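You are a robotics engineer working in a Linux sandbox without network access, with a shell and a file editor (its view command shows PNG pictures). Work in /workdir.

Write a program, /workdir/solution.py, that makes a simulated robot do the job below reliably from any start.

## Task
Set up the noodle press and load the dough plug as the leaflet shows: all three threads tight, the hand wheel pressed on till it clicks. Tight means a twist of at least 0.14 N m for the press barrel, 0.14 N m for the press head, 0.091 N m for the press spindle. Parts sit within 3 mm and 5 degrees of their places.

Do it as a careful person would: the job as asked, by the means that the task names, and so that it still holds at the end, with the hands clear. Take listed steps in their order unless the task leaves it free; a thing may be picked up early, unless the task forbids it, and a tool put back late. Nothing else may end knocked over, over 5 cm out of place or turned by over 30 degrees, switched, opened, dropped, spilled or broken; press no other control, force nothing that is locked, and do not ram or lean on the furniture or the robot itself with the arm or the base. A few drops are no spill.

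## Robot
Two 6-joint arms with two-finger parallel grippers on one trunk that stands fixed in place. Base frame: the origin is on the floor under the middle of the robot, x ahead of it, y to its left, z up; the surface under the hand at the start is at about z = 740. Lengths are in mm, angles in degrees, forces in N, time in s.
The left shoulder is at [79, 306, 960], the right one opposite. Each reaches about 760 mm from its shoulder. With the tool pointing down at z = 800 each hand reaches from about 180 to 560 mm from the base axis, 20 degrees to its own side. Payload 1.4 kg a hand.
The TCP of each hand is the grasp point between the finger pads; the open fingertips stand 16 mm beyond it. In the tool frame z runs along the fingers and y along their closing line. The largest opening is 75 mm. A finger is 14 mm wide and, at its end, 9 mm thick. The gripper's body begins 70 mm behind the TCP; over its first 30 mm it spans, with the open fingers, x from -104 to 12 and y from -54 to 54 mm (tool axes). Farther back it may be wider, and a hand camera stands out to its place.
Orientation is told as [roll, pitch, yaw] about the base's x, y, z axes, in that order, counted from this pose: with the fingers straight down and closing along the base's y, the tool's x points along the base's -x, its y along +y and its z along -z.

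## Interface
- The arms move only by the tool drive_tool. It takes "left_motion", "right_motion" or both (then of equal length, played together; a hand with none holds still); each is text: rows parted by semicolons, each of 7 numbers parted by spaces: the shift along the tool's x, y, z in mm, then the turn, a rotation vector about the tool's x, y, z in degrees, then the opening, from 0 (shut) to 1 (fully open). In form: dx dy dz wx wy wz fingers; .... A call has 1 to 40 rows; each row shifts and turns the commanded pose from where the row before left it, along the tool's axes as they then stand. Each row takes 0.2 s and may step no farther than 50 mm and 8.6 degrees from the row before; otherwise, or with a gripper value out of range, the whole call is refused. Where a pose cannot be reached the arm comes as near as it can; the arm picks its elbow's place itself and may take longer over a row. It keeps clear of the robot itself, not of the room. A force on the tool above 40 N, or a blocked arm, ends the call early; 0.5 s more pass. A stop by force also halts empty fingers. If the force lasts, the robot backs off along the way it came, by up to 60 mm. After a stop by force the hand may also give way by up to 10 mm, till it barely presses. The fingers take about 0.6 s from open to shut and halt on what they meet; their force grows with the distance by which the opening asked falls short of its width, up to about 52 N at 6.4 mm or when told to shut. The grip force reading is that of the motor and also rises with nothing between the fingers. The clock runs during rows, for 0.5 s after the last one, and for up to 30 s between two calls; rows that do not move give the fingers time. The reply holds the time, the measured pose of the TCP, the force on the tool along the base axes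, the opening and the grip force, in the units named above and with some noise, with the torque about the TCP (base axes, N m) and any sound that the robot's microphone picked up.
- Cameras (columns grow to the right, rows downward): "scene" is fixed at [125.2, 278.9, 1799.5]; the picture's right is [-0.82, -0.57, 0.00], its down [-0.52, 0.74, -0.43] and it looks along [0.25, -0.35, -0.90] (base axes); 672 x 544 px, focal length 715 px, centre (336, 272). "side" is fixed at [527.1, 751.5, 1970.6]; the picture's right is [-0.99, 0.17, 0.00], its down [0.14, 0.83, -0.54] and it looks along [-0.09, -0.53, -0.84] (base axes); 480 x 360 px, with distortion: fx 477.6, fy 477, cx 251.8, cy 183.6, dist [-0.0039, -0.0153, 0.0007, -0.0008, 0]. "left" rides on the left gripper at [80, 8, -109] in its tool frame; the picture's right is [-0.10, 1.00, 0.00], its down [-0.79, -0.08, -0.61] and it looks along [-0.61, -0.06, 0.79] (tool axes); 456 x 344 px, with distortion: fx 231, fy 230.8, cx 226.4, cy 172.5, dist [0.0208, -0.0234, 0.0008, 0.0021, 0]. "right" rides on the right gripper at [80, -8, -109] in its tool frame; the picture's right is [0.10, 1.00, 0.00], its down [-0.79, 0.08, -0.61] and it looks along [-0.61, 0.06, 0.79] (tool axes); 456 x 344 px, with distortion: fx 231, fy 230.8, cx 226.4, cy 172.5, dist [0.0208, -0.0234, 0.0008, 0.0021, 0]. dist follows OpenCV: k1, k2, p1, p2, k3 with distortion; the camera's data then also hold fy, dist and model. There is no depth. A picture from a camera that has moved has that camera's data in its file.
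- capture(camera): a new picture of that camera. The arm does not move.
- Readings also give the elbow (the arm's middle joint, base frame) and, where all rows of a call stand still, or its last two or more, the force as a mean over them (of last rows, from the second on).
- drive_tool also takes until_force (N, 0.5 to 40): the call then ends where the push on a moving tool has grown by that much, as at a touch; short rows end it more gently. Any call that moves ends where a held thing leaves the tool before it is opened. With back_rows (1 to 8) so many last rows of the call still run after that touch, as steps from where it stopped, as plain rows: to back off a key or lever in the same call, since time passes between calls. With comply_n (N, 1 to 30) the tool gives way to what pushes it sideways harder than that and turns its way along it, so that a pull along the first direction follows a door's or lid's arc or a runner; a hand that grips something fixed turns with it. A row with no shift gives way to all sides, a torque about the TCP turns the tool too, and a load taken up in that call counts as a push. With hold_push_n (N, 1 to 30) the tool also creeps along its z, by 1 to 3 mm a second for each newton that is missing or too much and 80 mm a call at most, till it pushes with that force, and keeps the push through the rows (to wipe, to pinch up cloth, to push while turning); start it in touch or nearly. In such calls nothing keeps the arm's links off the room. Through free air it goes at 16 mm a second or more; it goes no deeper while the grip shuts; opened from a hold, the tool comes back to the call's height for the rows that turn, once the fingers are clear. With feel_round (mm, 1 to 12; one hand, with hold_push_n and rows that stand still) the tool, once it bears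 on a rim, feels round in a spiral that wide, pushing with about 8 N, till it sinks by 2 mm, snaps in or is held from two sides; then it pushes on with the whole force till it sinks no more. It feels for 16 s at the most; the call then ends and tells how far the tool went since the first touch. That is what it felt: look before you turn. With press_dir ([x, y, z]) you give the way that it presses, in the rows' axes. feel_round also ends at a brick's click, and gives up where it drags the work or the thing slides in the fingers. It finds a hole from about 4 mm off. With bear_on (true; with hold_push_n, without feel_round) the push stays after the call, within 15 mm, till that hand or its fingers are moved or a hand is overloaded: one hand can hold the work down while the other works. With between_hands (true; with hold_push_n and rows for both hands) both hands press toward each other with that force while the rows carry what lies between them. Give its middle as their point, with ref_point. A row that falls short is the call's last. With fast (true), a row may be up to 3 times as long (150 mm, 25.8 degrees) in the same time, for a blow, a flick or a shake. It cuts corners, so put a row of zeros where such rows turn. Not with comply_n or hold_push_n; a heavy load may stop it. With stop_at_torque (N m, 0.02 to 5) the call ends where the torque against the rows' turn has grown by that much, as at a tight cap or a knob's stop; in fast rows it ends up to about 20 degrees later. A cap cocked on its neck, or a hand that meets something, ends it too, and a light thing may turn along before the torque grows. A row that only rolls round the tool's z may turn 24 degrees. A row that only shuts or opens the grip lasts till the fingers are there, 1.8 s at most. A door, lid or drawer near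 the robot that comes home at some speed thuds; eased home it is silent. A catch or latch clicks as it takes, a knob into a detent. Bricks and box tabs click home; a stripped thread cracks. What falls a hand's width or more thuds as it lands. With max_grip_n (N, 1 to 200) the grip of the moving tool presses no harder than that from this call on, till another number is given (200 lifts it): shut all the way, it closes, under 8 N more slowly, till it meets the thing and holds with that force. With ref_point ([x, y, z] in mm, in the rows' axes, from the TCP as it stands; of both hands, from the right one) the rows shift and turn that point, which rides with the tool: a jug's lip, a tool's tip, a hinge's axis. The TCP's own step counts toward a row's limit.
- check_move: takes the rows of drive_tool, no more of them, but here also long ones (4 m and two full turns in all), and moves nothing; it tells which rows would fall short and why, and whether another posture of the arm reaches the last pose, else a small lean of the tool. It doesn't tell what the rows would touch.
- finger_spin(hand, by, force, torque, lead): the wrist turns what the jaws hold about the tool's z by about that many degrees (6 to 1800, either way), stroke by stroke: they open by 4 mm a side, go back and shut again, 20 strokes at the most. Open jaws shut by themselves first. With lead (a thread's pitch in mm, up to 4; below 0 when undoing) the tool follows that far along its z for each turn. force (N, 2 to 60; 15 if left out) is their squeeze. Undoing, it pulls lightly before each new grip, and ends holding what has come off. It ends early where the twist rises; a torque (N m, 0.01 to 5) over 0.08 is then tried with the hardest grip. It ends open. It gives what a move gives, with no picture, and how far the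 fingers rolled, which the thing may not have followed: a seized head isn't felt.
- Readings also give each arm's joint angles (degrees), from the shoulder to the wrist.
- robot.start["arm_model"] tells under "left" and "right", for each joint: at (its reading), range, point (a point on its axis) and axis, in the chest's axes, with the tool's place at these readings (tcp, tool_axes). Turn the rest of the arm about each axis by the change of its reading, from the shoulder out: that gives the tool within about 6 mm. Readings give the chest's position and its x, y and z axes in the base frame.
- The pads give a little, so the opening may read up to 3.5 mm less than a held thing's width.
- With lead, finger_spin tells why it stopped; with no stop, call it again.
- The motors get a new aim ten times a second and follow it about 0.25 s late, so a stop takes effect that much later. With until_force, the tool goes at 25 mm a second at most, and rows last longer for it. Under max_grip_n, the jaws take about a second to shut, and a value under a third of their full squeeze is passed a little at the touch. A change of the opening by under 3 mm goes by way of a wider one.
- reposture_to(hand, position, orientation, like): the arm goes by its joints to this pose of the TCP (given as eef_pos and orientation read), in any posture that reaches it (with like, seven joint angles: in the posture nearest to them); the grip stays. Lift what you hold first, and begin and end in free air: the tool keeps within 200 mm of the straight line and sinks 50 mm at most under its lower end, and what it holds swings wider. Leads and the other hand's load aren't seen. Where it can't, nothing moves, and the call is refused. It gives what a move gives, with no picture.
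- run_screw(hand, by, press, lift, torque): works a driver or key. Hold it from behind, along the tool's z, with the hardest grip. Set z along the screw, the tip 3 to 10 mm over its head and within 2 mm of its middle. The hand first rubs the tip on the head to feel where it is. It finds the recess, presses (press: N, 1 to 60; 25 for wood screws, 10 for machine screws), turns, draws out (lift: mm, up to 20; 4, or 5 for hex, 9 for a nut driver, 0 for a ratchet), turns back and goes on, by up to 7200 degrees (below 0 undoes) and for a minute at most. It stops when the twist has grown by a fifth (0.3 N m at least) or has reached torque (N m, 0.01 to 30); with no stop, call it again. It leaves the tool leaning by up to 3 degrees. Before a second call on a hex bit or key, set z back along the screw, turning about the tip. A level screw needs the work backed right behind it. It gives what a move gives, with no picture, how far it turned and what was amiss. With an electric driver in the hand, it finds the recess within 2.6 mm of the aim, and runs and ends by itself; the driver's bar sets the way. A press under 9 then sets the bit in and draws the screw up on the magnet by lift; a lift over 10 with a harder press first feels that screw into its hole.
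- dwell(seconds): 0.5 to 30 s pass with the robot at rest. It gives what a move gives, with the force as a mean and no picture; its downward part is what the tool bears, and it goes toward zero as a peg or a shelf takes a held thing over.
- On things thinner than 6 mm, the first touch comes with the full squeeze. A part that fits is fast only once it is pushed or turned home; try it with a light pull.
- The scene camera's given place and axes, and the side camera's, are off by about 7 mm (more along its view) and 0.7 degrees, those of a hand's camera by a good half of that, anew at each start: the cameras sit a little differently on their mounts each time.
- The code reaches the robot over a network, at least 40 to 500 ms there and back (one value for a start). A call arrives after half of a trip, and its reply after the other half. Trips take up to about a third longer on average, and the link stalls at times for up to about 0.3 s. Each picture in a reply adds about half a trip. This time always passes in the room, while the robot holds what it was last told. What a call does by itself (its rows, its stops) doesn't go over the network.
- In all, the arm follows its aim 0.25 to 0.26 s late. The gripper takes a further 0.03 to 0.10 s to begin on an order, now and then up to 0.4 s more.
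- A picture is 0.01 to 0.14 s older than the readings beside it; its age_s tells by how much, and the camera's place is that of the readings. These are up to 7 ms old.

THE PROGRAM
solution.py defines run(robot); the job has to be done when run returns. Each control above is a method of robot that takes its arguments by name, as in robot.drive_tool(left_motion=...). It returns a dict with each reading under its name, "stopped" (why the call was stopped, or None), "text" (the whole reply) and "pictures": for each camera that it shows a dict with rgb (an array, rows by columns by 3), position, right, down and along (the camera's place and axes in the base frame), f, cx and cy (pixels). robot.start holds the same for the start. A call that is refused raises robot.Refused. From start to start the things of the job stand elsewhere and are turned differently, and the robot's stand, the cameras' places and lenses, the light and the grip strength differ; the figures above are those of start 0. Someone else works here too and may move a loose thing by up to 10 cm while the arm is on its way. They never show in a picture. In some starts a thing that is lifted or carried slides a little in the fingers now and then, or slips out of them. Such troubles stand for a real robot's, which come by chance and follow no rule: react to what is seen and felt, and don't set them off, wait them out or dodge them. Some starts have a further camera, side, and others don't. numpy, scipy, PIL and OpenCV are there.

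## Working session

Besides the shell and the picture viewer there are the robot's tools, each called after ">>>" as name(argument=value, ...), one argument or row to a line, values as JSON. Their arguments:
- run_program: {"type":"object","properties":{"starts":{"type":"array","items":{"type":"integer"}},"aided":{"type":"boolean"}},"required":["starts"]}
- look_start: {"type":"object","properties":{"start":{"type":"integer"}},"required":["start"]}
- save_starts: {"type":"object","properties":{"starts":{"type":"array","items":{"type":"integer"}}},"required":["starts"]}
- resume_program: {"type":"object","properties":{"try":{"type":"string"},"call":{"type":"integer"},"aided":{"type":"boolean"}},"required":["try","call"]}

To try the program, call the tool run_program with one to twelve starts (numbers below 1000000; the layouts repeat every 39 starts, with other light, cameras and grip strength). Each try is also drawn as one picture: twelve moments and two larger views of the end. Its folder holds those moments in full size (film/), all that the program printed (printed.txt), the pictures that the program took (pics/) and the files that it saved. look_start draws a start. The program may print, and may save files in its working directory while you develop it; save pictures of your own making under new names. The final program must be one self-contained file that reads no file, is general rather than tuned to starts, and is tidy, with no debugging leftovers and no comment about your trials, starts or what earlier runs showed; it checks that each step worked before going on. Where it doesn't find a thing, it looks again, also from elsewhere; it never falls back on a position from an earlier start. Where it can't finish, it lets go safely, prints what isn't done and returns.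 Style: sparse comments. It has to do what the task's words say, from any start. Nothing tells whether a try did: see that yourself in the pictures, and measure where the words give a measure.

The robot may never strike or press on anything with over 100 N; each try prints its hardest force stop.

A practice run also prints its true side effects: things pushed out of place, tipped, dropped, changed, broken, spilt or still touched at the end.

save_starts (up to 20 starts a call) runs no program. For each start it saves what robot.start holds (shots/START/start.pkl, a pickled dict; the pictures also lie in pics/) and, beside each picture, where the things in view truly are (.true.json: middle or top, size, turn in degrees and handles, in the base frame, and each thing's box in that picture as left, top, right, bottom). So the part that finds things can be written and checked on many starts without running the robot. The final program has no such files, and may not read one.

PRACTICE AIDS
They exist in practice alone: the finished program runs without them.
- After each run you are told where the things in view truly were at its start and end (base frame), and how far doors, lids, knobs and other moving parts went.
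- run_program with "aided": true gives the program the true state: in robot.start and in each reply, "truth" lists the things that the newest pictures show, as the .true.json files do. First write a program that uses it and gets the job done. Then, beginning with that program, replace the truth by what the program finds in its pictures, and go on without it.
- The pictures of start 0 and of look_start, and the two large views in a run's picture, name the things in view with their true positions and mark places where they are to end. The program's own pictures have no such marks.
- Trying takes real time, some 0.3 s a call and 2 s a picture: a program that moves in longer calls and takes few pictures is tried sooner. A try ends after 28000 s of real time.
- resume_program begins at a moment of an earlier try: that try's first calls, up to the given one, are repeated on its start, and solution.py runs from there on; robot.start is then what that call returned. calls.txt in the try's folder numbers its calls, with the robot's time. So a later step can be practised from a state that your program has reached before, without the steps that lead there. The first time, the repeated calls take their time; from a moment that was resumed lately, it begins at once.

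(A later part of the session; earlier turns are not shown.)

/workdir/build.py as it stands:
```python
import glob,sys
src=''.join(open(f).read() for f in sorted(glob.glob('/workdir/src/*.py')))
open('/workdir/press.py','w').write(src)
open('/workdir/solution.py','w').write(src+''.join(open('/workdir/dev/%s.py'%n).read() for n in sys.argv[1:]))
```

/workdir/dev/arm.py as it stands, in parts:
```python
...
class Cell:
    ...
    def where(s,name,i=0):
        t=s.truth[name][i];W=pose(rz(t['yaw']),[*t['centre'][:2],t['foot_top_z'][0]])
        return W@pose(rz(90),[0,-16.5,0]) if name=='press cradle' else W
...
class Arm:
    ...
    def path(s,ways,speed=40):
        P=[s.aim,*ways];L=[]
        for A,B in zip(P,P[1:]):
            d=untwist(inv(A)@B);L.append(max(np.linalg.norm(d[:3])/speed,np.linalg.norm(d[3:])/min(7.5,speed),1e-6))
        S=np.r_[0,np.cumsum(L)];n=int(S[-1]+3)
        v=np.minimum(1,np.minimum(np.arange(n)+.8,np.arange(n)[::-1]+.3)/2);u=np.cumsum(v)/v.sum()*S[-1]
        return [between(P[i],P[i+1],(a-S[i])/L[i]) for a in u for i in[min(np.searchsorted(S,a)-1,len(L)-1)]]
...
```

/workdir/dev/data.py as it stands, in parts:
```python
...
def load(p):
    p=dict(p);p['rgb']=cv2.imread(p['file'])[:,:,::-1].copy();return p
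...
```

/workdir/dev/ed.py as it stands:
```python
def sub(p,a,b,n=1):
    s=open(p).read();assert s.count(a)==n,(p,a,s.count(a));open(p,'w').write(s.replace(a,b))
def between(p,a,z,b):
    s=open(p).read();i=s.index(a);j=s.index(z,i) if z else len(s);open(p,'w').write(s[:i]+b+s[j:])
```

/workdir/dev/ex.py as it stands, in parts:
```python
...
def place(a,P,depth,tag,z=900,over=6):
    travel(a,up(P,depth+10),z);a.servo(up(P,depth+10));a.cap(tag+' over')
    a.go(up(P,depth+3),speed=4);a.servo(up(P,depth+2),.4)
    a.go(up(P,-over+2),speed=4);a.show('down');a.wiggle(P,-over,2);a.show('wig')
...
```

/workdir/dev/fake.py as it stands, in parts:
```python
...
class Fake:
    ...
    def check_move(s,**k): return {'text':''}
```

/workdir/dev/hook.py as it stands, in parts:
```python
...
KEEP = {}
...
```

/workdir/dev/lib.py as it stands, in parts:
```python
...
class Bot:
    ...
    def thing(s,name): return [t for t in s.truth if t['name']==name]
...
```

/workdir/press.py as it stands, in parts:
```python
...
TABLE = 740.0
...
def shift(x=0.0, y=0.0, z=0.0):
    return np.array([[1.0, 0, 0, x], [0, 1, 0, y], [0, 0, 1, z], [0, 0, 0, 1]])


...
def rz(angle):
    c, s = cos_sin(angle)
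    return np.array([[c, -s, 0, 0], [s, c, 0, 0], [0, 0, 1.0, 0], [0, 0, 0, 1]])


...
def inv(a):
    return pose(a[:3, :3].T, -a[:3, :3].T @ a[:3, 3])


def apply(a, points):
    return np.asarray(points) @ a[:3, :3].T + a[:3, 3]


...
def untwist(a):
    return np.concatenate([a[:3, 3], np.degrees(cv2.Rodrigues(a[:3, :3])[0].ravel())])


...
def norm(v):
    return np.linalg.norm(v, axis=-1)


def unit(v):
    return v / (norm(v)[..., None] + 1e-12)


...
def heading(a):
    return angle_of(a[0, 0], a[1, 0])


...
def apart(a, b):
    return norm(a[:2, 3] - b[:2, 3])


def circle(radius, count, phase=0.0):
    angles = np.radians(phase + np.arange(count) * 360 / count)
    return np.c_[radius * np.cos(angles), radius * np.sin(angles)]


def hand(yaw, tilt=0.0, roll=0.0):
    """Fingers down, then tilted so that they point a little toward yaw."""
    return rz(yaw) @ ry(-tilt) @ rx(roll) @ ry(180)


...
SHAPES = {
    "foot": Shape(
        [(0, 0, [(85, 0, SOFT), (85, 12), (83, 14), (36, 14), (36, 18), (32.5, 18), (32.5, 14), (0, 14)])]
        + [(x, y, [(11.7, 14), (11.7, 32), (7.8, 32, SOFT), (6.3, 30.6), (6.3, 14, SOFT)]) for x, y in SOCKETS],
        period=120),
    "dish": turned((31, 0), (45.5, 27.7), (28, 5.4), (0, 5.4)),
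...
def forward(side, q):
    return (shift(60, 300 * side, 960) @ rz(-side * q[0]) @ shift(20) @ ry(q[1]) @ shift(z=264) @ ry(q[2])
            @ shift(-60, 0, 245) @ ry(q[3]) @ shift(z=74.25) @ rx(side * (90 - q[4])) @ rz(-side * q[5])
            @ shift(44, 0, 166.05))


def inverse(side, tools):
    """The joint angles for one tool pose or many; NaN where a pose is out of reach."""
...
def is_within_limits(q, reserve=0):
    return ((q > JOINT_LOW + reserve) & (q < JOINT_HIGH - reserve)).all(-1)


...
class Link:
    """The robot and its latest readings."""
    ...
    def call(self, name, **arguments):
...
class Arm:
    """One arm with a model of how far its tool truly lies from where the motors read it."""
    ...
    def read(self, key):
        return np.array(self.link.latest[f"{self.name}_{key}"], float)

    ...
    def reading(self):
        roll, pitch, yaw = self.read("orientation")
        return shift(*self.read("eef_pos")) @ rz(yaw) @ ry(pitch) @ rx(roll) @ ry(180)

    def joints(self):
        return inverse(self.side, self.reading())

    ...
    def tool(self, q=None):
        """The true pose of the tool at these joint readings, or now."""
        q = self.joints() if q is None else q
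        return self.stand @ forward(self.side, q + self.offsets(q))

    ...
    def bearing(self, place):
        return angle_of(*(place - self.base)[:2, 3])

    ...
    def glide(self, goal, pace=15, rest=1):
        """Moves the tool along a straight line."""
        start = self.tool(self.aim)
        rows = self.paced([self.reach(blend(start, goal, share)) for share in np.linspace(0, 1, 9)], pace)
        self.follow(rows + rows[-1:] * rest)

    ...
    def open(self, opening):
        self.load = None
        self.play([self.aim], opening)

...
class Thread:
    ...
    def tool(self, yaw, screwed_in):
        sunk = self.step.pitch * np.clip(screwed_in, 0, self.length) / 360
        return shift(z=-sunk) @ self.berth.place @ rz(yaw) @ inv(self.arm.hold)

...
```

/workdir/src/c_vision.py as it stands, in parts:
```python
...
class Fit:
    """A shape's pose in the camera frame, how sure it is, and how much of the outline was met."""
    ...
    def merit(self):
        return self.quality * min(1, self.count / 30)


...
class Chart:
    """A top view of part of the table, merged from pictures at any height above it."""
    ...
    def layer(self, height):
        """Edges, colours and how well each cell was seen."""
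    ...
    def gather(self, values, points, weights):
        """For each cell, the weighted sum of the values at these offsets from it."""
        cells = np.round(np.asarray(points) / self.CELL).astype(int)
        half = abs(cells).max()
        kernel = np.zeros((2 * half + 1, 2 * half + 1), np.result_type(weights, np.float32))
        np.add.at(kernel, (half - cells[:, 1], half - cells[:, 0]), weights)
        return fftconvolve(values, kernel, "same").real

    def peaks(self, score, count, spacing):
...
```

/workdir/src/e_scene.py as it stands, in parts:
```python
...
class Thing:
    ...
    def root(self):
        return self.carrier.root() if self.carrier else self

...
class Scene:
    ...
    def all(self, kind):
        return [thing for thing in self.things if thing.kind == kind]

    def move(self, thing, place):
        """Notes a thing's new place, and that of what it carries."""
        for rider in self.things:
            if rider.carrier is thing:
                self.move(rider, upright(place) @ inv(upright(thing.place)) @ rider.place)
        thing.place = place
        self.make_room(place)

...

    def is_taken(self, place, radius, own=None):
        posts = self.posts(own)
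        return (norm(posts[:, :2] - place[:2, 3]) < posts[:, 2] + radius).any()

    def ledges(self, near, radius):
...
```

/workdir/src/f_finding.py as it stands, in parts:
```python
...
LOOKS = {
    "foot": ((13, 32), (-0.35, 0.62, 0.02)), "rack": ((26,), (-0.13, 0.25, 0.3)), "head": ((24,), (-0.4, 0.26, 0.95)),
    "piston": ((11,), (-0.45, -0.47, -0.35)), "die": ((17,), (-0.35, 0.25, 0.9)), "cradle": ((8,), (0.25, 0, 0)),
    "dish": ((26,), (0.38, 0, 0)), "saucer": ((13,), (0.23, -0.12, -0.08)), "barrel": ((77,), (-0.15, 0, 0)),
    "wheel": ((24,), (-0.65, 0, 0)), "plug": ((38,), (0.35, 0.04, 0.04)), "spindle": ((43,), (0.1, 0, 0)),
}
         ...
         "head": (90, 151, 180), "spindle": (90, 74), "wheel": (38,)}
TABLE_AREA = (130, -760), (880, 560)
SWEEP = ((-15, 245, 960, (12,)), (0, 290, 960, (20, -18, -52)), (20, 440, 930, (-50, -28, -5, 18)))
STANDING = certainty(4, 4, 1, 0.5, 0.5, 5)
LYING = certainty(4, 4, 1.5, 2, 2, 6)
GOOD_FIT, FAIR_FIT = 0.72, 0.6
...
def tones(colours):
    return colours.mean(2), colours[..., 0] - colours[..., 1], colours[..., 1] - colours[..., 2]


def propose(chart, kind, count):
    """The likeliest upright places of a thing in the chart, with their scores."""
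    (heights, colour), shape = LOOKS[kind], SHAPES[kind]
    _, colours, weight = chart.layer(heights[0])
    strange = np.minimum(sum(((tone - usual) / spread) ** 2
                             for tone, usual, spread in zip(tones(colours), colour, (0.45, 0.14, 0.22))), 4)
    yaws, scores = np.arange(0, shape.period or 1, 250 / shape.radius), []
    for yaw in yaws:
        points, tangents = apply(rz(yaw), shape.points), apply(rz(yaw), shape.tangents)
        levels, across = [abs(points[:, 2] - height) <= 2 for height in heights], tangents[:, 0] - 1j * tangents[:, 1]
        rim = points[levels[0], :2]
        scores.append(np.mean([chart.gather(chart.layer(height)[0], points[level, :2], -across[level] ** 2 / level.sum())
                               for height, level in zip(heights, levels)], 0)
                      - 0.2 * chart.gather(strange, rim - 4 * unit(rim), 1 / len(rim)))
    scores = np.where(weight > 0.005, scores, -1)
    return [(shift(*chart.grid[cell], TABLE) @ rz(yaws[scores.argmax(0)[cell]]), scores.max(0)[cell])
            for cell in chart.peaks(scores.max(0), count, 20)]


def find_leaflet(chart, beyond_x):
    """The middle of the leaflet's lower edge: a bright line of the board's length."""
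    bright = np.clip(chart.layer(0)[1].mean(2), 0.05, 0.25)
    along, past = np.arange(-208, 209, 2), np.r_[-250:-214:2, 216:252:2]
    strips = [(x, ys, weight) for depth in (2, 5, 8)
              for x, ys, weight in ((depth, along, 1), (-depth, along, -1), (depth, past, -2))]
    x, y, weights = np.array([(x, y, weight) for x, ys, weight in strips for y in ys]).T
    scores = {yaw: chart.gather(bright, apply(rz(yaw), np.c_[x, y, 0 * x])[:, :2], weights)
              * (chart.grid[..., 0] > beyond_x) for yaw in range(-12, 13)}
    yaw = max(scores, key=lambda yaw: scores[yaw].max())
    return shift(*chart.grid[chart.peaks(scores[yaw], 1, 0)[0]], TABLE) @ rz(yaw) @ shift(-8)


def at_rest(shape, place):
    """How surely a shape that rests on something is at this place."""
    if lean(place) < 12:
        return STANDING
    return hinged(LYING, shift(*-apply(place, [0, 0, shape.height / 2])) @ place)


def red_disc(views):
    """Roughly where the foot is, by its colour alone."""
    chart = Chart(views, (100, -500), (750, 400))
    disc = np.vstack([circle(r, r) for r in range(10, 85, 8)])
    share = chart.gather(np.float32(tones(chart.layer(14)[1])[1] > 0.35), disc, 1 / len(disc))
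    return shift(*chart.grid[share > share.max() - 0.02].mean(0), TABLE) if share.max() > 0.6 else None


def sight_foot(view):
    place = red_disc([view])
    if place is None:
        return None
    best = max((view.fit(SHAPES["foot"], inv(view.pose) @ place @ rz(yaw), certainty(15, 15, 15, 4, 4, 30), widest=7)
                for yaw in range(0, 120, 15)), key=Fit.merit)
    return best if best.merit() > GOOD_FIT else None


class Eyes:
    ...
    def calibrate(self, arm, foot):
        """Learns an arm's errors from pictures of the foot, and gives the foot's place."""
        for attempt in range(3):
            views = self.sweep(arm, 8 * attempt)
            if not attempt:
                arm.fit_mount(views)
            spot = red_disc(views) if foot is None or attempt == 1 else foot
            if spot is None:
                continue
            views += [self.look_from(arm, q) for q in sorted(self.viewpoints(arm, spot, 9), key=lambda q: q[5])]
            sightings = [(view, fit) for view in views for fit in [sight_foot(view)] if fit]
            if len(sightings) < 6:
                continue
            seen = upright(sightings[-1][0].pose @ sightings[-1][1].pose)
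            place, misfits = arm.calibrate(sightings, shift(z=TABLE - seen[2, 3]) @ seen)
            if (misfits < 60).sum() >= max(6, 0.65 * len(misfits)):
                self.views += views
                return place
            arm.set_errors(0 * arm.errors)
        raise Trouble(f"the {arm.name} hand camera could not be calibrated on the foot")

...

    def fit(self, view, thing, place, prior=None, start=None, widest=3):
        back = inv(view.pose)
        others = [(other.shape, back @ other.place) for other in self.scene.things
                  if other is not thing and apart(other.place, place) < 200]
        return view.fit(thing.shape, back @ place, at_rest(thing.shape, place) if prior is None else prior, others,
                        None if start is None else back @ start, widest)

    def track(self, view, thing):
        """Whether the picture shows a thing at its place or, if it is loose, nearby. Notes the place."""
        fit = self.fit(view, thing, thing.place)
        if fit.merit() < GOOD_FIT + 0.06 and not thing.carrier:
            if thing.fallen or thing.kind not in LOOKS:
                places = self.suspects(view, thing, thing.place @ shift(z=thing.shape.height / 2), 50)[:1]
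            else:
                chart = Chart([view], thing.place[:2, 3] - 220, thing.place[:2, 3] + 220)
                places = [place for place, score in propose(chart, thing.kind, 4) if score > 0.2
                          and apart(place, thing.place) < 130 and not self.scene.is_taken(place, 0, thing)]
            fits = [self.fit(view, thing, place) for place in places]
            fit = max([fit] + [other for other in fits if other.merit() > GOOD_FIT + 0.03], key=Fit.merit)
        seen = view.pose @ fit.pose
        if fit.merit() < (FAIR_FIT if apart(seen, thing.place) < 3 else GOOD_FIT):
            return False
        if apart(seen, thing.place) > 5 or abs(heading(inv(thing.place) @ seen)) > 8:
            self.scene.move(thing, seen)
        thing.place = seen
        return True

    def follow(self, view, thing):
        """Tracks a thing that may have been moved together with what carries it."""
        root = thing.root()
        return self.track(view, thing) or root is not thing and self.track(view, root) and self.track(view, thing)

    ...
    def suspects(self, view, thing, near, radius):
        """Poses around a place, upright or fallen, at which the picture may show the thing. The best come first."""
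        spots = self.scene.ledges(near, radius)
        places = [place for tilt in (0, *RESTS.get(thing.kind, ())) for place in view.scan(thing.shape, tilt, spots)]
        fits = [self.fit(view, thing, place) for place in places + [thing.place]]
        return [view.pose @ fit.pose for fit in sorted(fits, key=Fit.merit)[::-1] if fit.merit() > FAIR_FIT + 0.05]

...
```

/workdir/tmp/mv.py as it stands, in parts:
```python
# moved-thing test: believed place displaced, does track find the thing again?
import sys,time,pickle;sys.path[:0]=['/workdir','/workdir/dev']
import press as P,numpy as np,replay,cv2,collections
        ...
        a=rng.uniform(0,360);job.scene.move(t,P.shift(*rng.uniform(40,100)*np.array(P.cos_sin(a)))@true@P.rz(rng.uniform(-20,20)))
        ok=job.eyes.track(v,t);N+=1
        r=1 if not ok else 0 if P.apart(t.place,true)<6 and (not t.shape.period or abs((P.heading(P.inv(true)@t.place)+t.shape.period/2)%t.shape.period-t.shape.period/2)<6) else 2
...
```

```bash
cd /workdir && cat > tmp/e1.py <<'E'
import sys;sys.path.insert(0,'/workdir/dev')
from ed import *
F='/workdir/src/f_finding.py';C='/workdir/src/c_vision.py'
between(F,'def propose(','def find_leaflet','''def propose(chart, kind, count, area=True):
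    """The likeliest upright places of a thing in the chart, with their scores."""
    (heights, colour), shape = LOOKS[kind], SHAPES[kind]
    _, colours, weight = chart.layer(heights[0])
    shown = np.float32(weight > 0.005)
    strange = shown * np.minimum(sum(((np.clip(tone, -0.75, most) - usual) / spread) ** 2 for tone, usual, spread, most
                                     in zip(tones(colours), colour, (0.45, 0.14, 0.22), (1, 0.5, 2))), 4)
    yaws, scores = np.arange(0, shape.period or 1, 250 / shape.radius), []
    for yaw in yaws:
        points, tangents = apply(rz(yaw), shape.points), apply(rz(yaw), shape.tangents)
        levels, across = [abs(points[:, 2] - height) <= 2 for height in heights], tangents[:, 0] - 1j * tangents[:, 1]
        edges = np.mean([chart.gather(chart.layer(height)[0], points[level, :2], -across[level] ** 2 / level.sum())
                         for height, level in zip(heights, levels)], 0)
        rim = points[levels[0], :2] - 4 * unit(points[levels[0], :2])
        share = chart.gather(shown, rim, 1 / len(rim))
        scores.append(np.where(area & (share > 0.2), edges - 0.2 * chart.gather(strange, rim, 1 / len(rim)), -1))
    scores = np.array(scores)
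    return [(shift(*chart.grid[cell], TABLE) @ rz(yaws[scores.argmax(0)[cell]]), scores.max(0)[cell])
            for cell in chart.peaks(scores.max(0), count, 20)]


''')
sub(F,'"foot": ((13, 32), (-0.35, 0.62, 0.02))','"foot": ((13, 32), (-0.45, 0.5, 0.02))')
between(F,'    def fit(self, view, thing','    def follow(','''    def fit(self, view, thing, place, prior=None, start=None, widest=3):
        back, moved = inv(view.pose), place @ inv(thing.place)
        others = [(other.shape, back @ there) for other in self.scene.things if other is not thing
                  for there in [moved @ other.place if other.root() is thing else other.place]
                  if apart(there, place) < 200]
        return view.fit(thing.shape, back @ place, at_rest(thing.shape, place) if prior is None else prior, others,
                        None if start is None else back @ start, widest)

    def whereabouts(self, view, thing):
        """Places that a loose thing may have been pushed to, as far as the picture tells."""
        if thing.fallen or thing.kind not in LOOKS:
            return self.suspects(view, thing, thing.place @ shift(z=thing.shape.height / 2), 50)[:1]
        chart = Chart([view], thing.place[:2, 3] - 220, thing.place[:2, 3] + 220)
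        return [place for place, score in propose(chart, thing.kind, 4, norm(chart.grid - thing.place[:2, 3]) < 125)
                if score > 0.03 and not self.scene.is_taken(place, 0, thing)]

    def track(self, view, thing):
        """Whether the picture shows a thing at its place or, if it is loose, nearby. Notes the place."""
        fit = self.fit(view, thing, thing.place)
        if fit.merit() < GOOD_FIT + 0.06 and not thing.carrier:
            fits = [self.fit(view, thing, place, widest=5) for place in self.whereabouts(view, thing)]
            fit = max([fit] + [other for other in fits if other.merit() > GOOD_FIT + 0.03], key=Fit.merit)
        seen = view.pose @ fit.pose
        if fit.merit() < (FAIR_FIT if apart(seen, thing.place) < 3 else GOOD_FIT):
            return False
        if apart(seen, thing.place) > 5 or abs(heading(inv(thing.place) @ seen)) > 8:
            self.scene.move(thing, seen)
        thing.place = seen
        return True

''')
S='/workdir/src/e_scene.py'
sub(S,'''    def is_taken(self, place, radius, own=None):
        posts = self.posts(own)
''','''    def is_taken(self, place, radius, own=None):
        posts = np.vstack([np.zeros((0, 5))] + [thing.posts() for thing in self.things if thing.root() is not own
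                                                and thing is not own])
''')
E
python tmp/e1.py && python build.py hook trace wraps; python tmp/mv.py 0,2,6 > tmp/mv0.txt & python tmp/mv.py 7,10,11; wait; cat tmp/mv0.txt
```

```text
wrong 7 186 rack 0.15 6.0 0.6445759421277241
wrong 7 198 rack 0.39 6.0 0.8634904361656174
wrong 7 467 rack 0.39 8.0 -2.1073094855991292
wrong 11 98 rack 0.58 6.0 0.8201243177926998
('barrel', True) [9 1 0]
('cradle', False) [1 0 0]
('cradle', True) [3 0 0]
('die', True) [7 0 0]
('dish', True) [3 0 0]
('foot', False) [5 4 0]
('foot', True) [ 5 26  0]
('head', False) [1 1 0]
('head', True) [12  0  0]
('piston', False) [2 1 0]
('piston', True) [13  0  0]
('plug', True) [7 0 0]
('rack', False) [4 0 3]
('rack', True) [10  1  1]
('saucer', True) [3 0 0]
('spindle', False) [0 1 0]
('spindle', True) [6 4 0]
('wheel', False) [2 1 0]
('wheel', True) [10  1  0]
[103  41   4] 0.22723259313686475
wrong 0 222 saucer 0.23 7.0 0.012586577874329546
wrong 2 112 wheel 0.53 60.0 -1.643358706121244
wrong 2 142 wheel 0.51 14.0 1.3761720800490898
wrong 6 98 head 0.21 8.0 -0.0016695401794646664
wrong 6 206 spindle 1.12 8.0 1.2090081955271308e-05
wrong 6 220 wheel 0.54 14.0 38.035670876477845
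('barrel', False) [0 1 0]
('barrel', True) [5 0 0]
('cradle', False) [1 0 0]
('cradle', True) [4 0 0]
('die', False) [1 0 0]
('die', True) [9 1 0]
('dish', True) [3 0 0]
('foot', False) [5 5 0]
('foot', True) [ 5 28  0]
('head', False) [4 1 1]
('head', True) [16  0  0]
('piston', False) [1 0 0]
('piston', True) [13  2  0]
('plug', False) [2 0 0]
('plug', True) [9 0 0]
('rack', False) [7 0 0]
('rack', True) [10  0  0]
('saucer', False) [3 0 1]
('saucer', True) [6 0 0]
('spindle', True) [9 0 1]
('wheel', False) [4 1 0]
('wheel', True) [5 1 3]
[122  40   6] 0.2113047753061567
```

```bash
cd /workdir && sed -e 's/^        ok=job.eyes.track(v,t);N+=1/        chart=P.Chart([v],t.place[:2,3]-220,t.place[:2,3]+220);pr=P.propose(chart,"foot",4,P.norm(chart.grid-t.place[:2,3])<125);print(st,n,round(share,2),"%.2f"%job.eyes.fit(v,t,true).merit(),["%.0fmm %.0fd s%.2f m%.2f"%(P.apart(p,true),(P.heading(P.inv(true)@p)+60)%120-60,s,job.eyes.fit(v,t,p,widest=5).merit()) for p,s in pr[:2]])\n        ok=job.eyes.track(v,t);N+=1/' tmp/mv.py > tmp/mv2.py; python tmp/mv2.py 0,7 foot
```

```text
0 72 0.41 0.78 ['8mm 5d s0.23 m0.78', '17mm -15d s0.12 m0.78']
0 88 0.65 0.79 ['4mm -1d s0.08 m0.80', '70mm -59d s0.05 m0.44']
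0 100 0.18 0.78 ['3mm -1d s0.16 m0.78', '24mm 20d s0.10 m0.66']
0 116 0.49 0.84 ['1mm -1d s0.08 m0.84', '124mm 14d s-0.04 m0.27']
0 146 0.46 0.83 ['2mm -1d s0.11 m0.82', '53mm 14d s-0.04 m0.41']
0 177 0.79 0.74 ['2mm -1d s0.11 m0.76', '150mm 46d s-0.10 m0.32']
0 205 0.6 0.80 ['61mm 40d s-0.06 m0.52', '89mm -44d s-0.06 m0.39']
0 222 0.32 0.78 ['2mm 1d s0.13 m0.78', '26mm -11d s0.01 m0.63']
0 237 0.75 0.80 ['56mm -37d s-0.14 m0.55', '73mm 10d s-0.15 m0.34']
0 252 0.55 0.76 ['61mm 39d s-0.04 m0.59', '81mm -25d s-0.04 m0.52']
0 268 0.58 0.81 ['71mm 45d s-0.02 m0.48', '81mm -28d s-0.03 m0.46']
0 351 0.47 0.85 ['63mm -11d s-0.05 m0.49', '84mm 13d s-0.06 m0.44']
0 380 0.5 0.84 ['41mm -34d s-0.05 m0.45', '62mm -11d s-0.06 m0.49']
0 391 0.59 0.72 ['169mm 4d s-0.10 m0.48', '197mm 33d s-0.10 m0.57']
0 406 0.54 0.82 ['63mm 45d s-0.03 m0.51', '80mm -51d s-0.04 m0.60']
0 459 0.32 0.74 ['43mm -11d s0.04 m0.43', '6mm 4d s0.04 m0.76']
0 474 0.19 0.79 ['82mm -51d s-0.04 m0.58', '101mm -34d s-0.04 m0.52']
7 83 0.33 0.84 ['3mm 2d s0.24 m0.84', '65mm -59d s0.15 m0.57']
7 96 0.66 0.82 ['1mm -1d s0.13 m0.82', '67mm -59d s0.04 m0.40']
7 112 0.5 0.80 ['1mm -1d s0.12 m0.80', '53mm -48d s-0.00 m0.60']
7 127 0.39 0.85 ['1mm 2d s0.08 m0.85', '63mm -56d s0.00 m0.48']
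7 141 0.15 0.76 ['3mm -1d s0.10 m0.75', '20mm 17d s0.07 m0.65']
7 158 0.44 0.81 ['1mm -1d s0.02 m0.81', '51mm 28d s-0.05 m0.44']
7 186 0.75 0.74 ['3mm -1d s0.08 m0.75', '52mm 46d s-0.07 m0.47']
7 212 0.54 0.82 ['56mm -12d s-0.05 m0.37', '57mm -7d s-0.06 m0.38']
7 225 0.44 0.78 ['6mm 43d s0.00 m0.55', '33mm 23d s-0.00 m0.51']
7 240 0.76 0.84 ['124mm 49d s-0.01 m0.47', '102mm 11d s-0.02 m0.50']
7 252 0.72 0.77 ['3mm 2d s-0.08 m0.77', '176mm -50d s-0.10 m0.67']
7 268 0.59 0.85 ['66mm 52d s-0.04 m0.52', '84mm -47d s-0.04 m0.53']
7 341 0.45 0.86 ['85mm 17d s-0.05 m0.63', '69mm 34d s-0.05 m0.70']
7 375 0.49 0.87 ['130mm -42d s-0.02 m0.49', '61mm -7d s-0.05 m0.61']
7 390 0.45 0.82 ['6mm 34d s0.06 m0.72', '26mm 17d s-0.07 m0.58']
7 407 0.51 0.85 ['42mm 23d s-0.03 m0.51', '90mm -36d s-0.04 m0.71']
('foot', False) [6 5 0]
('foot', True) [ 4 18  0]
[10 23  0] 0.7406335599494703
```

```bash
cd /workdir && cat > tmp/e2.py <<'E'
import sys;sys.path.insert(0,'/workdir/dev')
from ed import *
F='/workdir/src/f_finding.py'
between(F,'def red_disc(','def sight_foot','''def red_disc(views, least=0.6):
    """Roughly where the foot is, by its colour alone, if at least this share of it shows."""
    chart = Chart(views, (80, -520), (760, 420))
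    _, colours, weight = chart.layer(14)
    red = np.float32(tones(colours)[1] > 0.35)

    def mean(values, radii):
        points = np.vstack([circle(r, r) for r in radii])
        return chart.gather(values, points, 1 / len(points))

    share = mean(red, range(10, 85, 8))
    score = share - mean(red, (90, 98, 106)) - 0.2 * mean((weight > 0.005) - red, (74, 82))
    best = (score > score[share > min(least, share.max() - 0.01)].max() - 0.01) & (share > least)
    return shift(*chart.grid[best].mean(0), TABLE) if best.any() else None


''')
between(F,'    def whereabouts(','    def track(','''    def whereabouts(self, view, thing):
        """Places that a loose thing may have been pushed to, as far as the picture tells."""
        if thing.fallen or thing.kind not in LOOKS:
            return self.suspects(view, thing, thing.place @ shift(z=thing.shape.height / 2), 50)[:1]
        if thing.kind == "foot":
            spot = red_disc([view], 0.12)
            return [] if spot is None else [spot @ rz(heading(thing.place) + yaw) for yaw in range(-45, 46, 15)]
        chart = Chart([view], thing.place[:2, 3] - 220, thing.place[:2, 3] + 220)
        period = thing.shape.period or 1
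        return [place @ rz(period * round(heading(inv(place) @ thing.place) / period))
                for place, score in propose(chart, thing.kind, 4, norm(chart.grid - thing.place[:2, 3]) < 125)
                if score > 0.08 and not self.scene.is_taken(place, 0, thing)]

''')
sub(F,'fits = [self.fit(view, thing, place, widest=5) for place','fits = [self.fit(view, thing, place, widest=7 if thing.kind == "foot" else 4) for place')
E
python tmp/e2.py && python build.py hook trace wraps; sed -e 's/^        ok=job.eyes.track(v,t);N+=1/        sp=P.red_disc([v],.12);print(st,n,round(share,2),"%.2f"%job.eyes.fit(v,t,true).merit(),sp is not None and "%.0f"%P.apart(sp,true),["%.0f:%.2f"%((P.heading(P.inv(true)@v.pose@f.pose)+60)%120-60,f.merit()) for p in job.eyes.whereabouts(v,t) for f in [job.eyes.fit(v,t,p,widest=7)]])\n        ok=job.eyes.track(v,t);N+=1/' tmp/mv.py > tmp/mv2.py; python tmp/mv2.py 0,7 foot
```

```text
0 72 0.41 0.78 8 ['60:0.58', '-50:0.58', '-22:0.64', '-21:0.63', '0:0.78', '17:0.59', '22:0.58']
0 88 0.65 0.79 3 ['-47:0.58', '-28:0.60', '-16:0.61', '0:0.80', '0:0.80', '17:0.57', '42:0.50']
0 100 0.18 0.78 6 ['-42:0.54', '-33:0.60', '-4:0.78', '-4:0.78', '-3:0.78', '17:0.54', '27:0.52']
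0 116 0.49 0.84 2 ['-43:0.55', '-23:0.54', '-3:0.75', '-0:0.84', '16:0.58', '29:0.52', '41:0.53']
0 146 0.46 0.83 2 ['-44:0.55', '-33:0.55', '-17:0.58', '-0:0.83', '0:0.83', '21:0.54', '34:0.53']
0 177 0.79 0.74 3 ['-47:0.55', '-21:0.58', '-6:0.63', '-0:0.75', '-0:0.74', '15:0.63', '44:0.55']
0 205 0.6 0.80 2 ['-33:0.62', '-21:0.55', '-0:0.79', '-0:0.80', '24:0.65', '44:0.57', '52:0.57']
0 222 0.32 0.78 12 ['-23:0.73', '-2:0.77', '-2:0.76', '33:0.60', '31:0.54', '55:0.68', '-60:0.65']
0 237 0.75 0.80 7 ['-54:0.54', '-29:0.55', '-3:0.75', '-1:0.80', '13:0.55', '29:0.51', '43:0.53']
0 252 0.55 0.76 14 ['-21:0.59', '-1:0.69', '-0:0.68', '12:0.55', '31:0.57', '45:0.49', '-45:0.58']
0 268 0.58 0.81 1 ['-43:0.64', '-30:0.60', '-1:0.78', '-1:0.81', '17:0.62', '46:0.54', '56:0.60']
0 351 0.47 0.85 267 ['-5:0.38', '-1:0.36', '-4:0.39', '21:0.42', '22:0.41', '25:0.37', '-54:0.38']
0 380 0.5 0.84 208 ['-21:0.37', '8:0.38', '3:0.40', '6:0.40', '7:0.37', '13:0.38', '41:0.35']
0 391 0.59 0.72 18 ['-44:0.55', '-14:0.54', '-4:0.57', '14:0.56', '29:0.50', '36:0.52', '49:0.47']
0 406 0.54 0.82 0 ['-33:0.67', '-7:0.66', '-1:0.81', '13:0.58', '23:0.54', '53:0.50', '-59:0.55']
0 459 0.32 0.74 9 ['-25:0.62', '-1:0.73', '-0:0.75', '0:0.70', '25:0.55', '40:0.49', '57:0.63']
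0 474 0.19 0.79 False []
7 83 0.33 0.84 10 ['-29:0.76', '-24:0.76', '0:0.84', '0:0.84', '23:0.69', '23:0.69', '57:0.81']
7 96 0.66 0.82 1 ['-30:0.63', '-15:0.64', '0:0.82', '0:0.82', '30:0.54', '39:0.53', '-52:0.56']
7 112 0.5 0.80 12 ['-44:0.55', '-25:0.60', '-21:0.60', '-0:0.80', '2:0.75', '15:0.57', '43:0.61']
7 127 0.39 0.85 15 ['-22:0.63', '-18:0.54', '-0:0.82', '2:0.75', '3:0.74', '26:0.41', '36:0.48']
7 141 0.15 0.76 10 ['50:0.43', '-43:0.49', '-30:0.59', '-2:0.75', '-2:0.70', '14:0.66', '38:0.48']
7 158 0.44 0.81 225 ['-55:0.45', '-13:0.44', '-13:0.44', '16:0.40', '25:0.41', '52:0.42', '-56:0.45']
7 186 0.75 0.74 1 ['-46:0.56', '-16:0.63', '-0:0.73', '0:0.75', '2:0.69', '15:0.64', '48:0.56']
7 212 0.54 0.82 6 ['-51:0.61', '-19:0.60', '0:0.78', '0:0.81', '15:0.64', '44:0.61', '44:0.63']
7 225 0.44 0.78 23 ['-23:0.64', '-1:0.77', '13:0.53', '11:0.51', '25:0.54', '47:0.55', '-56:0.47']
7 240 0.76 0.84 2 ['-45:0.61', '-24:0.58', '0:0.82', '-0:0.80', '27:0.54', '38:0.48', '46:0.53']
7 252 0.72 0.77 10 ['-58:0.59', '-25:0.67', '-23:0.68', '-1:0.75', '-0:0.77', '30:0.60', '32:0.59']
7 268 0.59 0.85 4 ['-35:0.61', '-1:0.78', '0:0.84', '18:0.59', '37:0.56', '52:0.56', '-54:0.51']
7 341 0.45 0.86 195 ['-60:0.44', '-33:0.38', '-28:0.37', '-24:0.42', '4:0.43', '25:0.46', '33:0.40']
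7 375 0.49 0.87 2 ['54:0.52', '-37:0.43', '-21:0.53', '1:0.87', '15:0.80', '26:0.77', '46:0.68']
7 390 0.45 0.82 13 ['-50:0.70', '-34:0.73', '-20:0.74', '0:0.79', '1:0.78', '33:0.70', '34:0.73']
7 407 0.51 0.85 325 ['-44:0.47', '-26:0.45', '-22:0.44', '22:0.49', '28:0.50', '35:0.47', '31:0.47']
('foot', False) [6 5 0]
('foot', True) [16  6  0]
[22 11  0] 0.7176891023462469
```

```bash
cd /workdir && cat > tmp/e3.py <<'E'
import sys;sys.path.insert(0,'/workdir/dev')
from ed import *
F='/workdir/src/f_finding.py'
between(F,'def red_disc(','def sight_foot','''def red_disc(chart, least=0.6, area=True):
    """Roughly where the foot is, by its colour alone, if at least this share of it shows."""
    _, colours, weight = chart.layer(14)
    red = np.float32(tones(colours)[1] > 0.35)

    def mean(values, radii):
        points = np.vstack([circle(r, r) for r in radii])
        return chart.gather(values, points, 1 / len(points))

    share = mean(red, range(10, 85, 8))
    score = share - mean(red, (90, 98, 106)) - 0.2 * mean((weight > 0.005) - red, (74, 82))
    score[~(area & (share > least))] = -9
    return shift(*chart.grid[score > score.max() - 0.01].mean(0), TABLE) if score.max() > -9 else None


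''')
sub(F,'    place = red_disc([view])\n','    place = red_disc(Chart([view], *FOOT_AREA))\n')
sub(F,'spot = red_disc(views) if','spot = red_disc(Chart(views, *FOOT_AREA)) if')
sub(F,'TABLE_AREA = (130, -760), (880, 560)\n','TABLE_AREA = (130, -760), (880, 560)\nFOOT_AREA = (100, -500), (750, 400)\n')
between(F,'        if thing.kind == "foot":\n            spot','    def track(','''        chart, period = Chart([view], thing.place[:2, 3] - 220, thing.place[:2, 3] + 220), thing.shape.period or 1
        area = norm(chart.grid - thing.place[:2, 3]) < 125
        if thing.kind == "foot":
            spot = red_disc(chart, 0.12, area)
            return [] if spot is None else [spot @ rz(heading(thing.place) + yaw) for yaw in range(-45, 46, 15)]
        return [place @ rz(period * round(heading(inv(place) @ thing.place) / period))
                for place, score in propose(chart, thing.kind, 4, area)
                if score > 0.08 and not self.scene.is_taken(place, 0, thing)]

''')
E
python tmp/e3.py && python build.py hook trace wraps;  python tmp/mv.py 0,2,6,12 > tmp/mv0.txt & python tmp/mv.py 7,10,11,1; wait; cat tmp/mv0.txt
```

```text
wrong 7 198 rack 0.39 6.0 0.8717010044782353
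wrong 7 467 rack 0.39 7.0 -1.8493040510351806
wrong 11 98 rack 0.58 6.0 0.8160167874099324
wrong 1 353 rack 0.29 33.0 0.047377160981494075
('barrel', False) [0 2 0]
('barrel', True) [15  1  0]
('cradle', False) [1 0 0]
('cradle', True) [6 0 0]
('die', True) [10  1  0]
('dish', True) [4 0 0]
('foot', False) [4 5 0]
('foot', True) [35  6  0]
('head', False) [1 1 0]
('head', True) [13  0  0]
('piston', False) [1 2 0]
('piston', True) [18  0  0]
('plug', True) [9 0 0]
('rack', False) [8 1 3]
('rack', True) [14  0  1]
('saucer', False) [1 0 0]
('saucer', True) [4 0 0]
('spindle', False) [1 1 0]
('spindle', True) [8 3 0]
('wheel', False) [3 1 0]
('wheel', True) [11  1  0]
[167  25   4] 0.21456366899062176
wrong 0 222 saucer 0.23 7.0 -6.988898033591779
wrong 2 142 wheel 0.51 14.0 1.1993220238555962
wrong 6 98 head 0.21 8.0 1.9984300164473907
wrong 6 206 spindle 1.12 8.0 18.999857197594608
wrong 6 220 wheel 0.54 15.0 -21.97601023013574
wrong 12 102 spindle 0.9 8.0 -0.002754110738910566
wrong 12 183 barrel 0.91 194.0 4.991486741606552
wrong 12 441 foot 0.37 3.0 8.193594110869837
('barrel', False) [0 3 0]
('barrel', True) [10  0  1]
('cradle', False) [1 0 0]
('cradle', True) [6 0 0]
('die', False) [2 0 0]
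('die', True) [14  1  0]
('dish', True) [4 0 0]
('foot', False) [8 3 1]
('foot', True) [34 10  0]
('head', False) [6 3 1]
('head', True) [20  0  0]
('piston', False) [0 1 0]
('piston', True) [18  2  0]
('plug', False) [2 0 0]
('plug', True) [10  0  0]
('rack', False) [9 0 0]
('rack', True) [13  0  0]
('saucer', False) [4 0 1]
('saucer', True) [7 0 0]
('spindle', False) [0 1 0]
('spindle', True) [14  3  2]
('wheel', False) [5 1 0]
('wheel', True) [5 2 2]
[192  30   8] 0.18877731717151144
```

```bash
cd /workdir && python - <<'E'
import sys;sys.path.insert(0,'dev')
from ed import *
sub('src/f_finding.py','''            fit = max([fit] + [other for other in fits if other.merit() > GOOD_FIT + 0.03], key=Fit.merit)
''','''            fit = max([fit] + [other for other in fits if other.merit() > GOOD_FIT + 0.03 and other.merit()
                               > fit.merit() + 0.08 * (apart(view.pose @ other.pose, thing.place) > 15)], key=Fit.merit)
''')
E
python - <<'E'
import pickle,glob,numpy as np,re
for f in sorted(glob.glob('/workdir/runs/03[0-2]_start*/log.pkl')+glob.glob('/workdir/runs/02[6-9]_start*/log.pkl')):
    L=pickle.load(open(f,'rb'))
    for i,l in enumerate(L):
        t=l['r'].get('text','')
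        if 'out of reach' in t:
            h='left' if 'left_motion' in l['k'] else 'right';o='left' if h=='right' else 'right'
            j=t.index('out of reach')
            print(f[14:-8],i,t[j-30:j+170].split('\n')[0:2],l['r'][h+'_eef_pos'],l['r'][h+'_joint angles'],l['r'][h+'_elbow'],'other',l['r'][o+'_eef_pos'],l['r'][o+'_elbow'])
E
```

```text
032_start1 524 ['3, -152.8, 1082.5]', 'right hand out of reach, approached as far as the arm can: row 9 (row 9: joint 4 at its end (1 is at the shoulder); short by 24.0 mm and 3.0 degrees)'] [468.5, 10.9, 933.9] [36.1, 62.5, 0.0, 19.2, 82.8, 80.5, -23.4] [264.3, -152.8, 1082.5] other [243.4, 404.6, 1002.6] [60.8, 301.6, 1220.4]
032_start13 71 ['2.6, 268.1, 1223.9]', "left hand out of reach, approached as far as the arm can: row 13 (row 13: the arm would meet the robot's body; short by 4.0 mm and 1.0 degrees)"] [247.5, 138.7, 817.0] [56.4, 4.4, 0.0, 143.6, 17.7, 107.6, -23.6] [82.6, 268.1, 1223.9] other [255.5, -390.0, 1002.9] [71.3, -306.6, 1225.7]
032_start13 108 ['7, -217.0, 1186.7]', 'right hand out of reach, approached as far as the arm can: row 12 (row 12: the arm would meet the other arm; short by 30.0 mm and 5.0 degrees)'] [412.4, -108.8, 904.1] [32.5, 31.0, 0.0, 82.0, 58.0, 96.4, -12.5] [189.7, -217.0, 1186.7] other [304.3, 95.0, 804.9] [164.8, 185.7, 1186.3]
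032_start13 116 ['7, -354.3, 1213.2]', 'right hand out of reach, approached as far as the arm can: row 8 (row 8: joint 4 at its end (1 is at the shoulder); short by 12.0 mm and 2.0 degrees)'] [327.3, -430.4, 998.3] [-33.8, 17.1, 0.0, 82.0, 87.6, 64.4, -52.7] [139.7, -354.3, 1213.2] other [304.4, 94.6, 805.2] [164.6, 185.5, 1186.2]
032_start13 117 ['71.4, 47.9, 1027.5]', "left hand out of reach, approached as far as the arm can: row 9 (row 9: the arm would meet the robot's body; short by 35.0 mm and 3.0 degrees)"] [305.9, -5.9, 777.8] [65.8, 75.3, 0.0, 47.8, 85.0, 132.6, 24.9] [171.4, 47.9, 1027.5] other [327.6, -430.4, 998.1] [139.7, -354.3, 1213.2]
```

```bash
cd /workdir && cat > dev/exp_body.py <<'E'

def _run(robot):
    link = Link(robot); arms = [Arm(link, 'right'), Arm(link, 'left')]; rng = np.random.default_rng(0); out = []
    a = arms[1]
    def show(tag): print(tag, 'cmd-read', untwist(inv(a.reading()) @ a.command), 'q', a.joints())
    show('start')
    a.glide(shift(30, -100, -60) @ a.tool()); show('glide')
    for k in range(2):
        r = link.call('reposture_to', hand='left', position=list(map(float, a.read('eef_pos'))), orientation=list(map(float, a.read('orientation'))))
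        print(r['text'][:60], r['t']); show('repost')
    r = link.call('drive_tool', left_motion='0 0 0 0 0 0 1;0 0 0 0 0 0 1'); show('still')
    for arm in arms:
        n = 0
        while n < 110:
            x, y = rng.uniform(170, 300), arm.side * rng.uniform(-80, 560)
            P = shift(x, y, 0) @ hand(arm.bearing(shift(x, y)) + rng.uniform(-110, 110), rng.uniform(-30, 45))
            tools = [shift(z=z) @ P for z in np.arange(900, 745, -5)]
            Q = [inverse(arm.side, t) for t in tools]
            ok = [is_within_limits(q) for q in Q]
            if not all(ok[-8:]): continue
            k = len(ok) - ok[::-1].index(False) if False in ok else 0
            tools = tools[k:]; n += 1
            q0 = arm.joints(); q1 = inverse(arm.side, tools[0])
            way = [arm.command] + [forward(arm.side, q0 + (q1 - q0) * s) for s in np.linspace(0, 1, 7)[1:-1]] + tools
            text = ';'.join(' '.join('%.3f' % v for v in (*untwist(inv(p) @ t), 0.8)) for p, t in zip(way, way[1:]))
            try: r = robot.check_move(**{arm.name + '_motion': text})
            except robot.Refused as e: print(e); continue
            out.append((arm.side, way[1:], r['text']))
    KEEP['body'] = out
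    for o in out[:6]: print(o[2][:300])
E
python build.py hook exp_body
```

```text
(no output)
```

>>> run_program(
  starts=[0],
  aided=true,
)

```text
start 0: the program ran to its end; ended at 42 s after 224 calls; force stops 0; side effects: none; picture: runs/033_start0/film.png
truly, at the start (base frame, mm): press foot middle [457.0, -86.0, 756.0], turned -77.0 degrees; noodle dish middle [419.0, 141.0, 754.0], turned -158.0 degrees; press leg middle [581.0, 226.0, 790.0], turned -102.0 degrees; press leg middle [571.0, 177.0, 790.0], turned -102.0 degrees; press leg middle [561.0, 128.0, 790.0], turned -102.0 degrees; press cradle middle [447.0, 354.0, 748.0], turned 168.0 degrees; noodle die middle [323.0, -229.0, 749.0], turned -102.0 degrees; dough plug middle [307.0, -378.0, 760.0], turned 117.0 degrees; piston middle [310.0, -304.0, 755.0], turned 23.0 degrees; press barrel middle [395.0, -324.0, 778.0], turned 10.0 degrees; press head middle [428.0, -244.0, 757.0], turned 6.0 degrees; press spindle middle [313.0, 32.0, 767.0], turned 55.0 degrees; hand wheel middle [553.0, -372.0, 753.0], turned -79.0 degrees; chilli paste pot middle [344.0, 505.0, 753.0], turned -90.0 degrees; dough saucer middle [364.0, -430.0, 747.0], turned -90.0 degrees; pot cap middle [434.0, 505.0, 745.0], turned -90.0 degrees
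truly, at the end (base frame, mm): press foot middle [457.0, -86.0, 756.0], turned -77.0 degrees; noodle dish middle [419.0, 141.0, 754.0], turned -158.0 degrees; press leg middle [581.0, 226.0, 790.0], turned -102.0 degrees; press leg middle [571.0, 177.0, 790.0], turned -102.0 degrees; press leg middle [561.0, 128.0, 790.0], turned -102.0 degrees; press cradle middle [447.0, 354.0, 748.0], turned 168.0 degrees; noodle die middle [323.0, -229.0, 749.0], turned -102.0 degrees; dough plug middle [307.0, -378.0, 760.0], turned 117.0 degrees; piston middle [310.0, -304.0, 755.0], turned 23.0 degrees; press barrel middle [395.0, -324.0, 778.0], turned 10.0 degrees; press head middle [428.0, -244.0, 757.0], turned 6.0 degrees; press spindle middle [313.0, 32.0, 767.0], turned 55.0 degrees; hand wheel middle [553.0, -372.0, 753.0], turned -79.0 degrees; dough saucer middle [364.0, -430.0, 747.0], turned -90.0 degrees; chilli paste pot middle [344.0, 505.0, 753.0], turned -90.0 degrees; pot cap middle [434.0, 505.0, 745.0], turned -90.0 degrees
start cmd-read [0. 0. 0. 0. 0. 0.] q [-17.26   6.48 103.28  70.35  90.66 -17.37]
glide cmd-read [ 0.12 -1.69  1.19 -0.35  0.2   0.  ] q [  1.49  12.57 109.77  57.77  90.3    1.39]
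t: 3.9
left_eef_pos: [332.0, 292.9, 897.2]
left_orientation: 3.9
repost cmd-read [ 0.11 -1.89  1.29 -0.35  0.1   0.  ] q [  1.46  12.65 109.66  57.9   90.3    1.36]
t: 4.8
left_eef_pos: [332.0, 292.9, 897.2]
left_orientation: 4.8
repost cmd-read [ 0.11 -1.89  1.29 -0.35  0.1   0.  ] q [  1.46  12.65 109.66  57.9   90.3    1.36]
still cmd-read [ 0.11 -1.89  1.29 -0.35  0.1   0.  ] q [  1.46  12.65 109.66  57.9   90.3    1.36]
every row is in reach
every row is in reach
every row is in reach
every row is in reach
every row is in reach
right hand would fall short: row 12, 13, 14, 15, 16, 17, 18, 19, 20, 21, 22, 23, 24, 25, 26, 27, 28, 29, 30, 31, 32, 33, 34, 35, 36 (row 12: the arm would meet the robot's body; short by 6.0 mm and 0.0 degrees; no clear posture reaches the last pose from here)
cpu 2 calls 225
```

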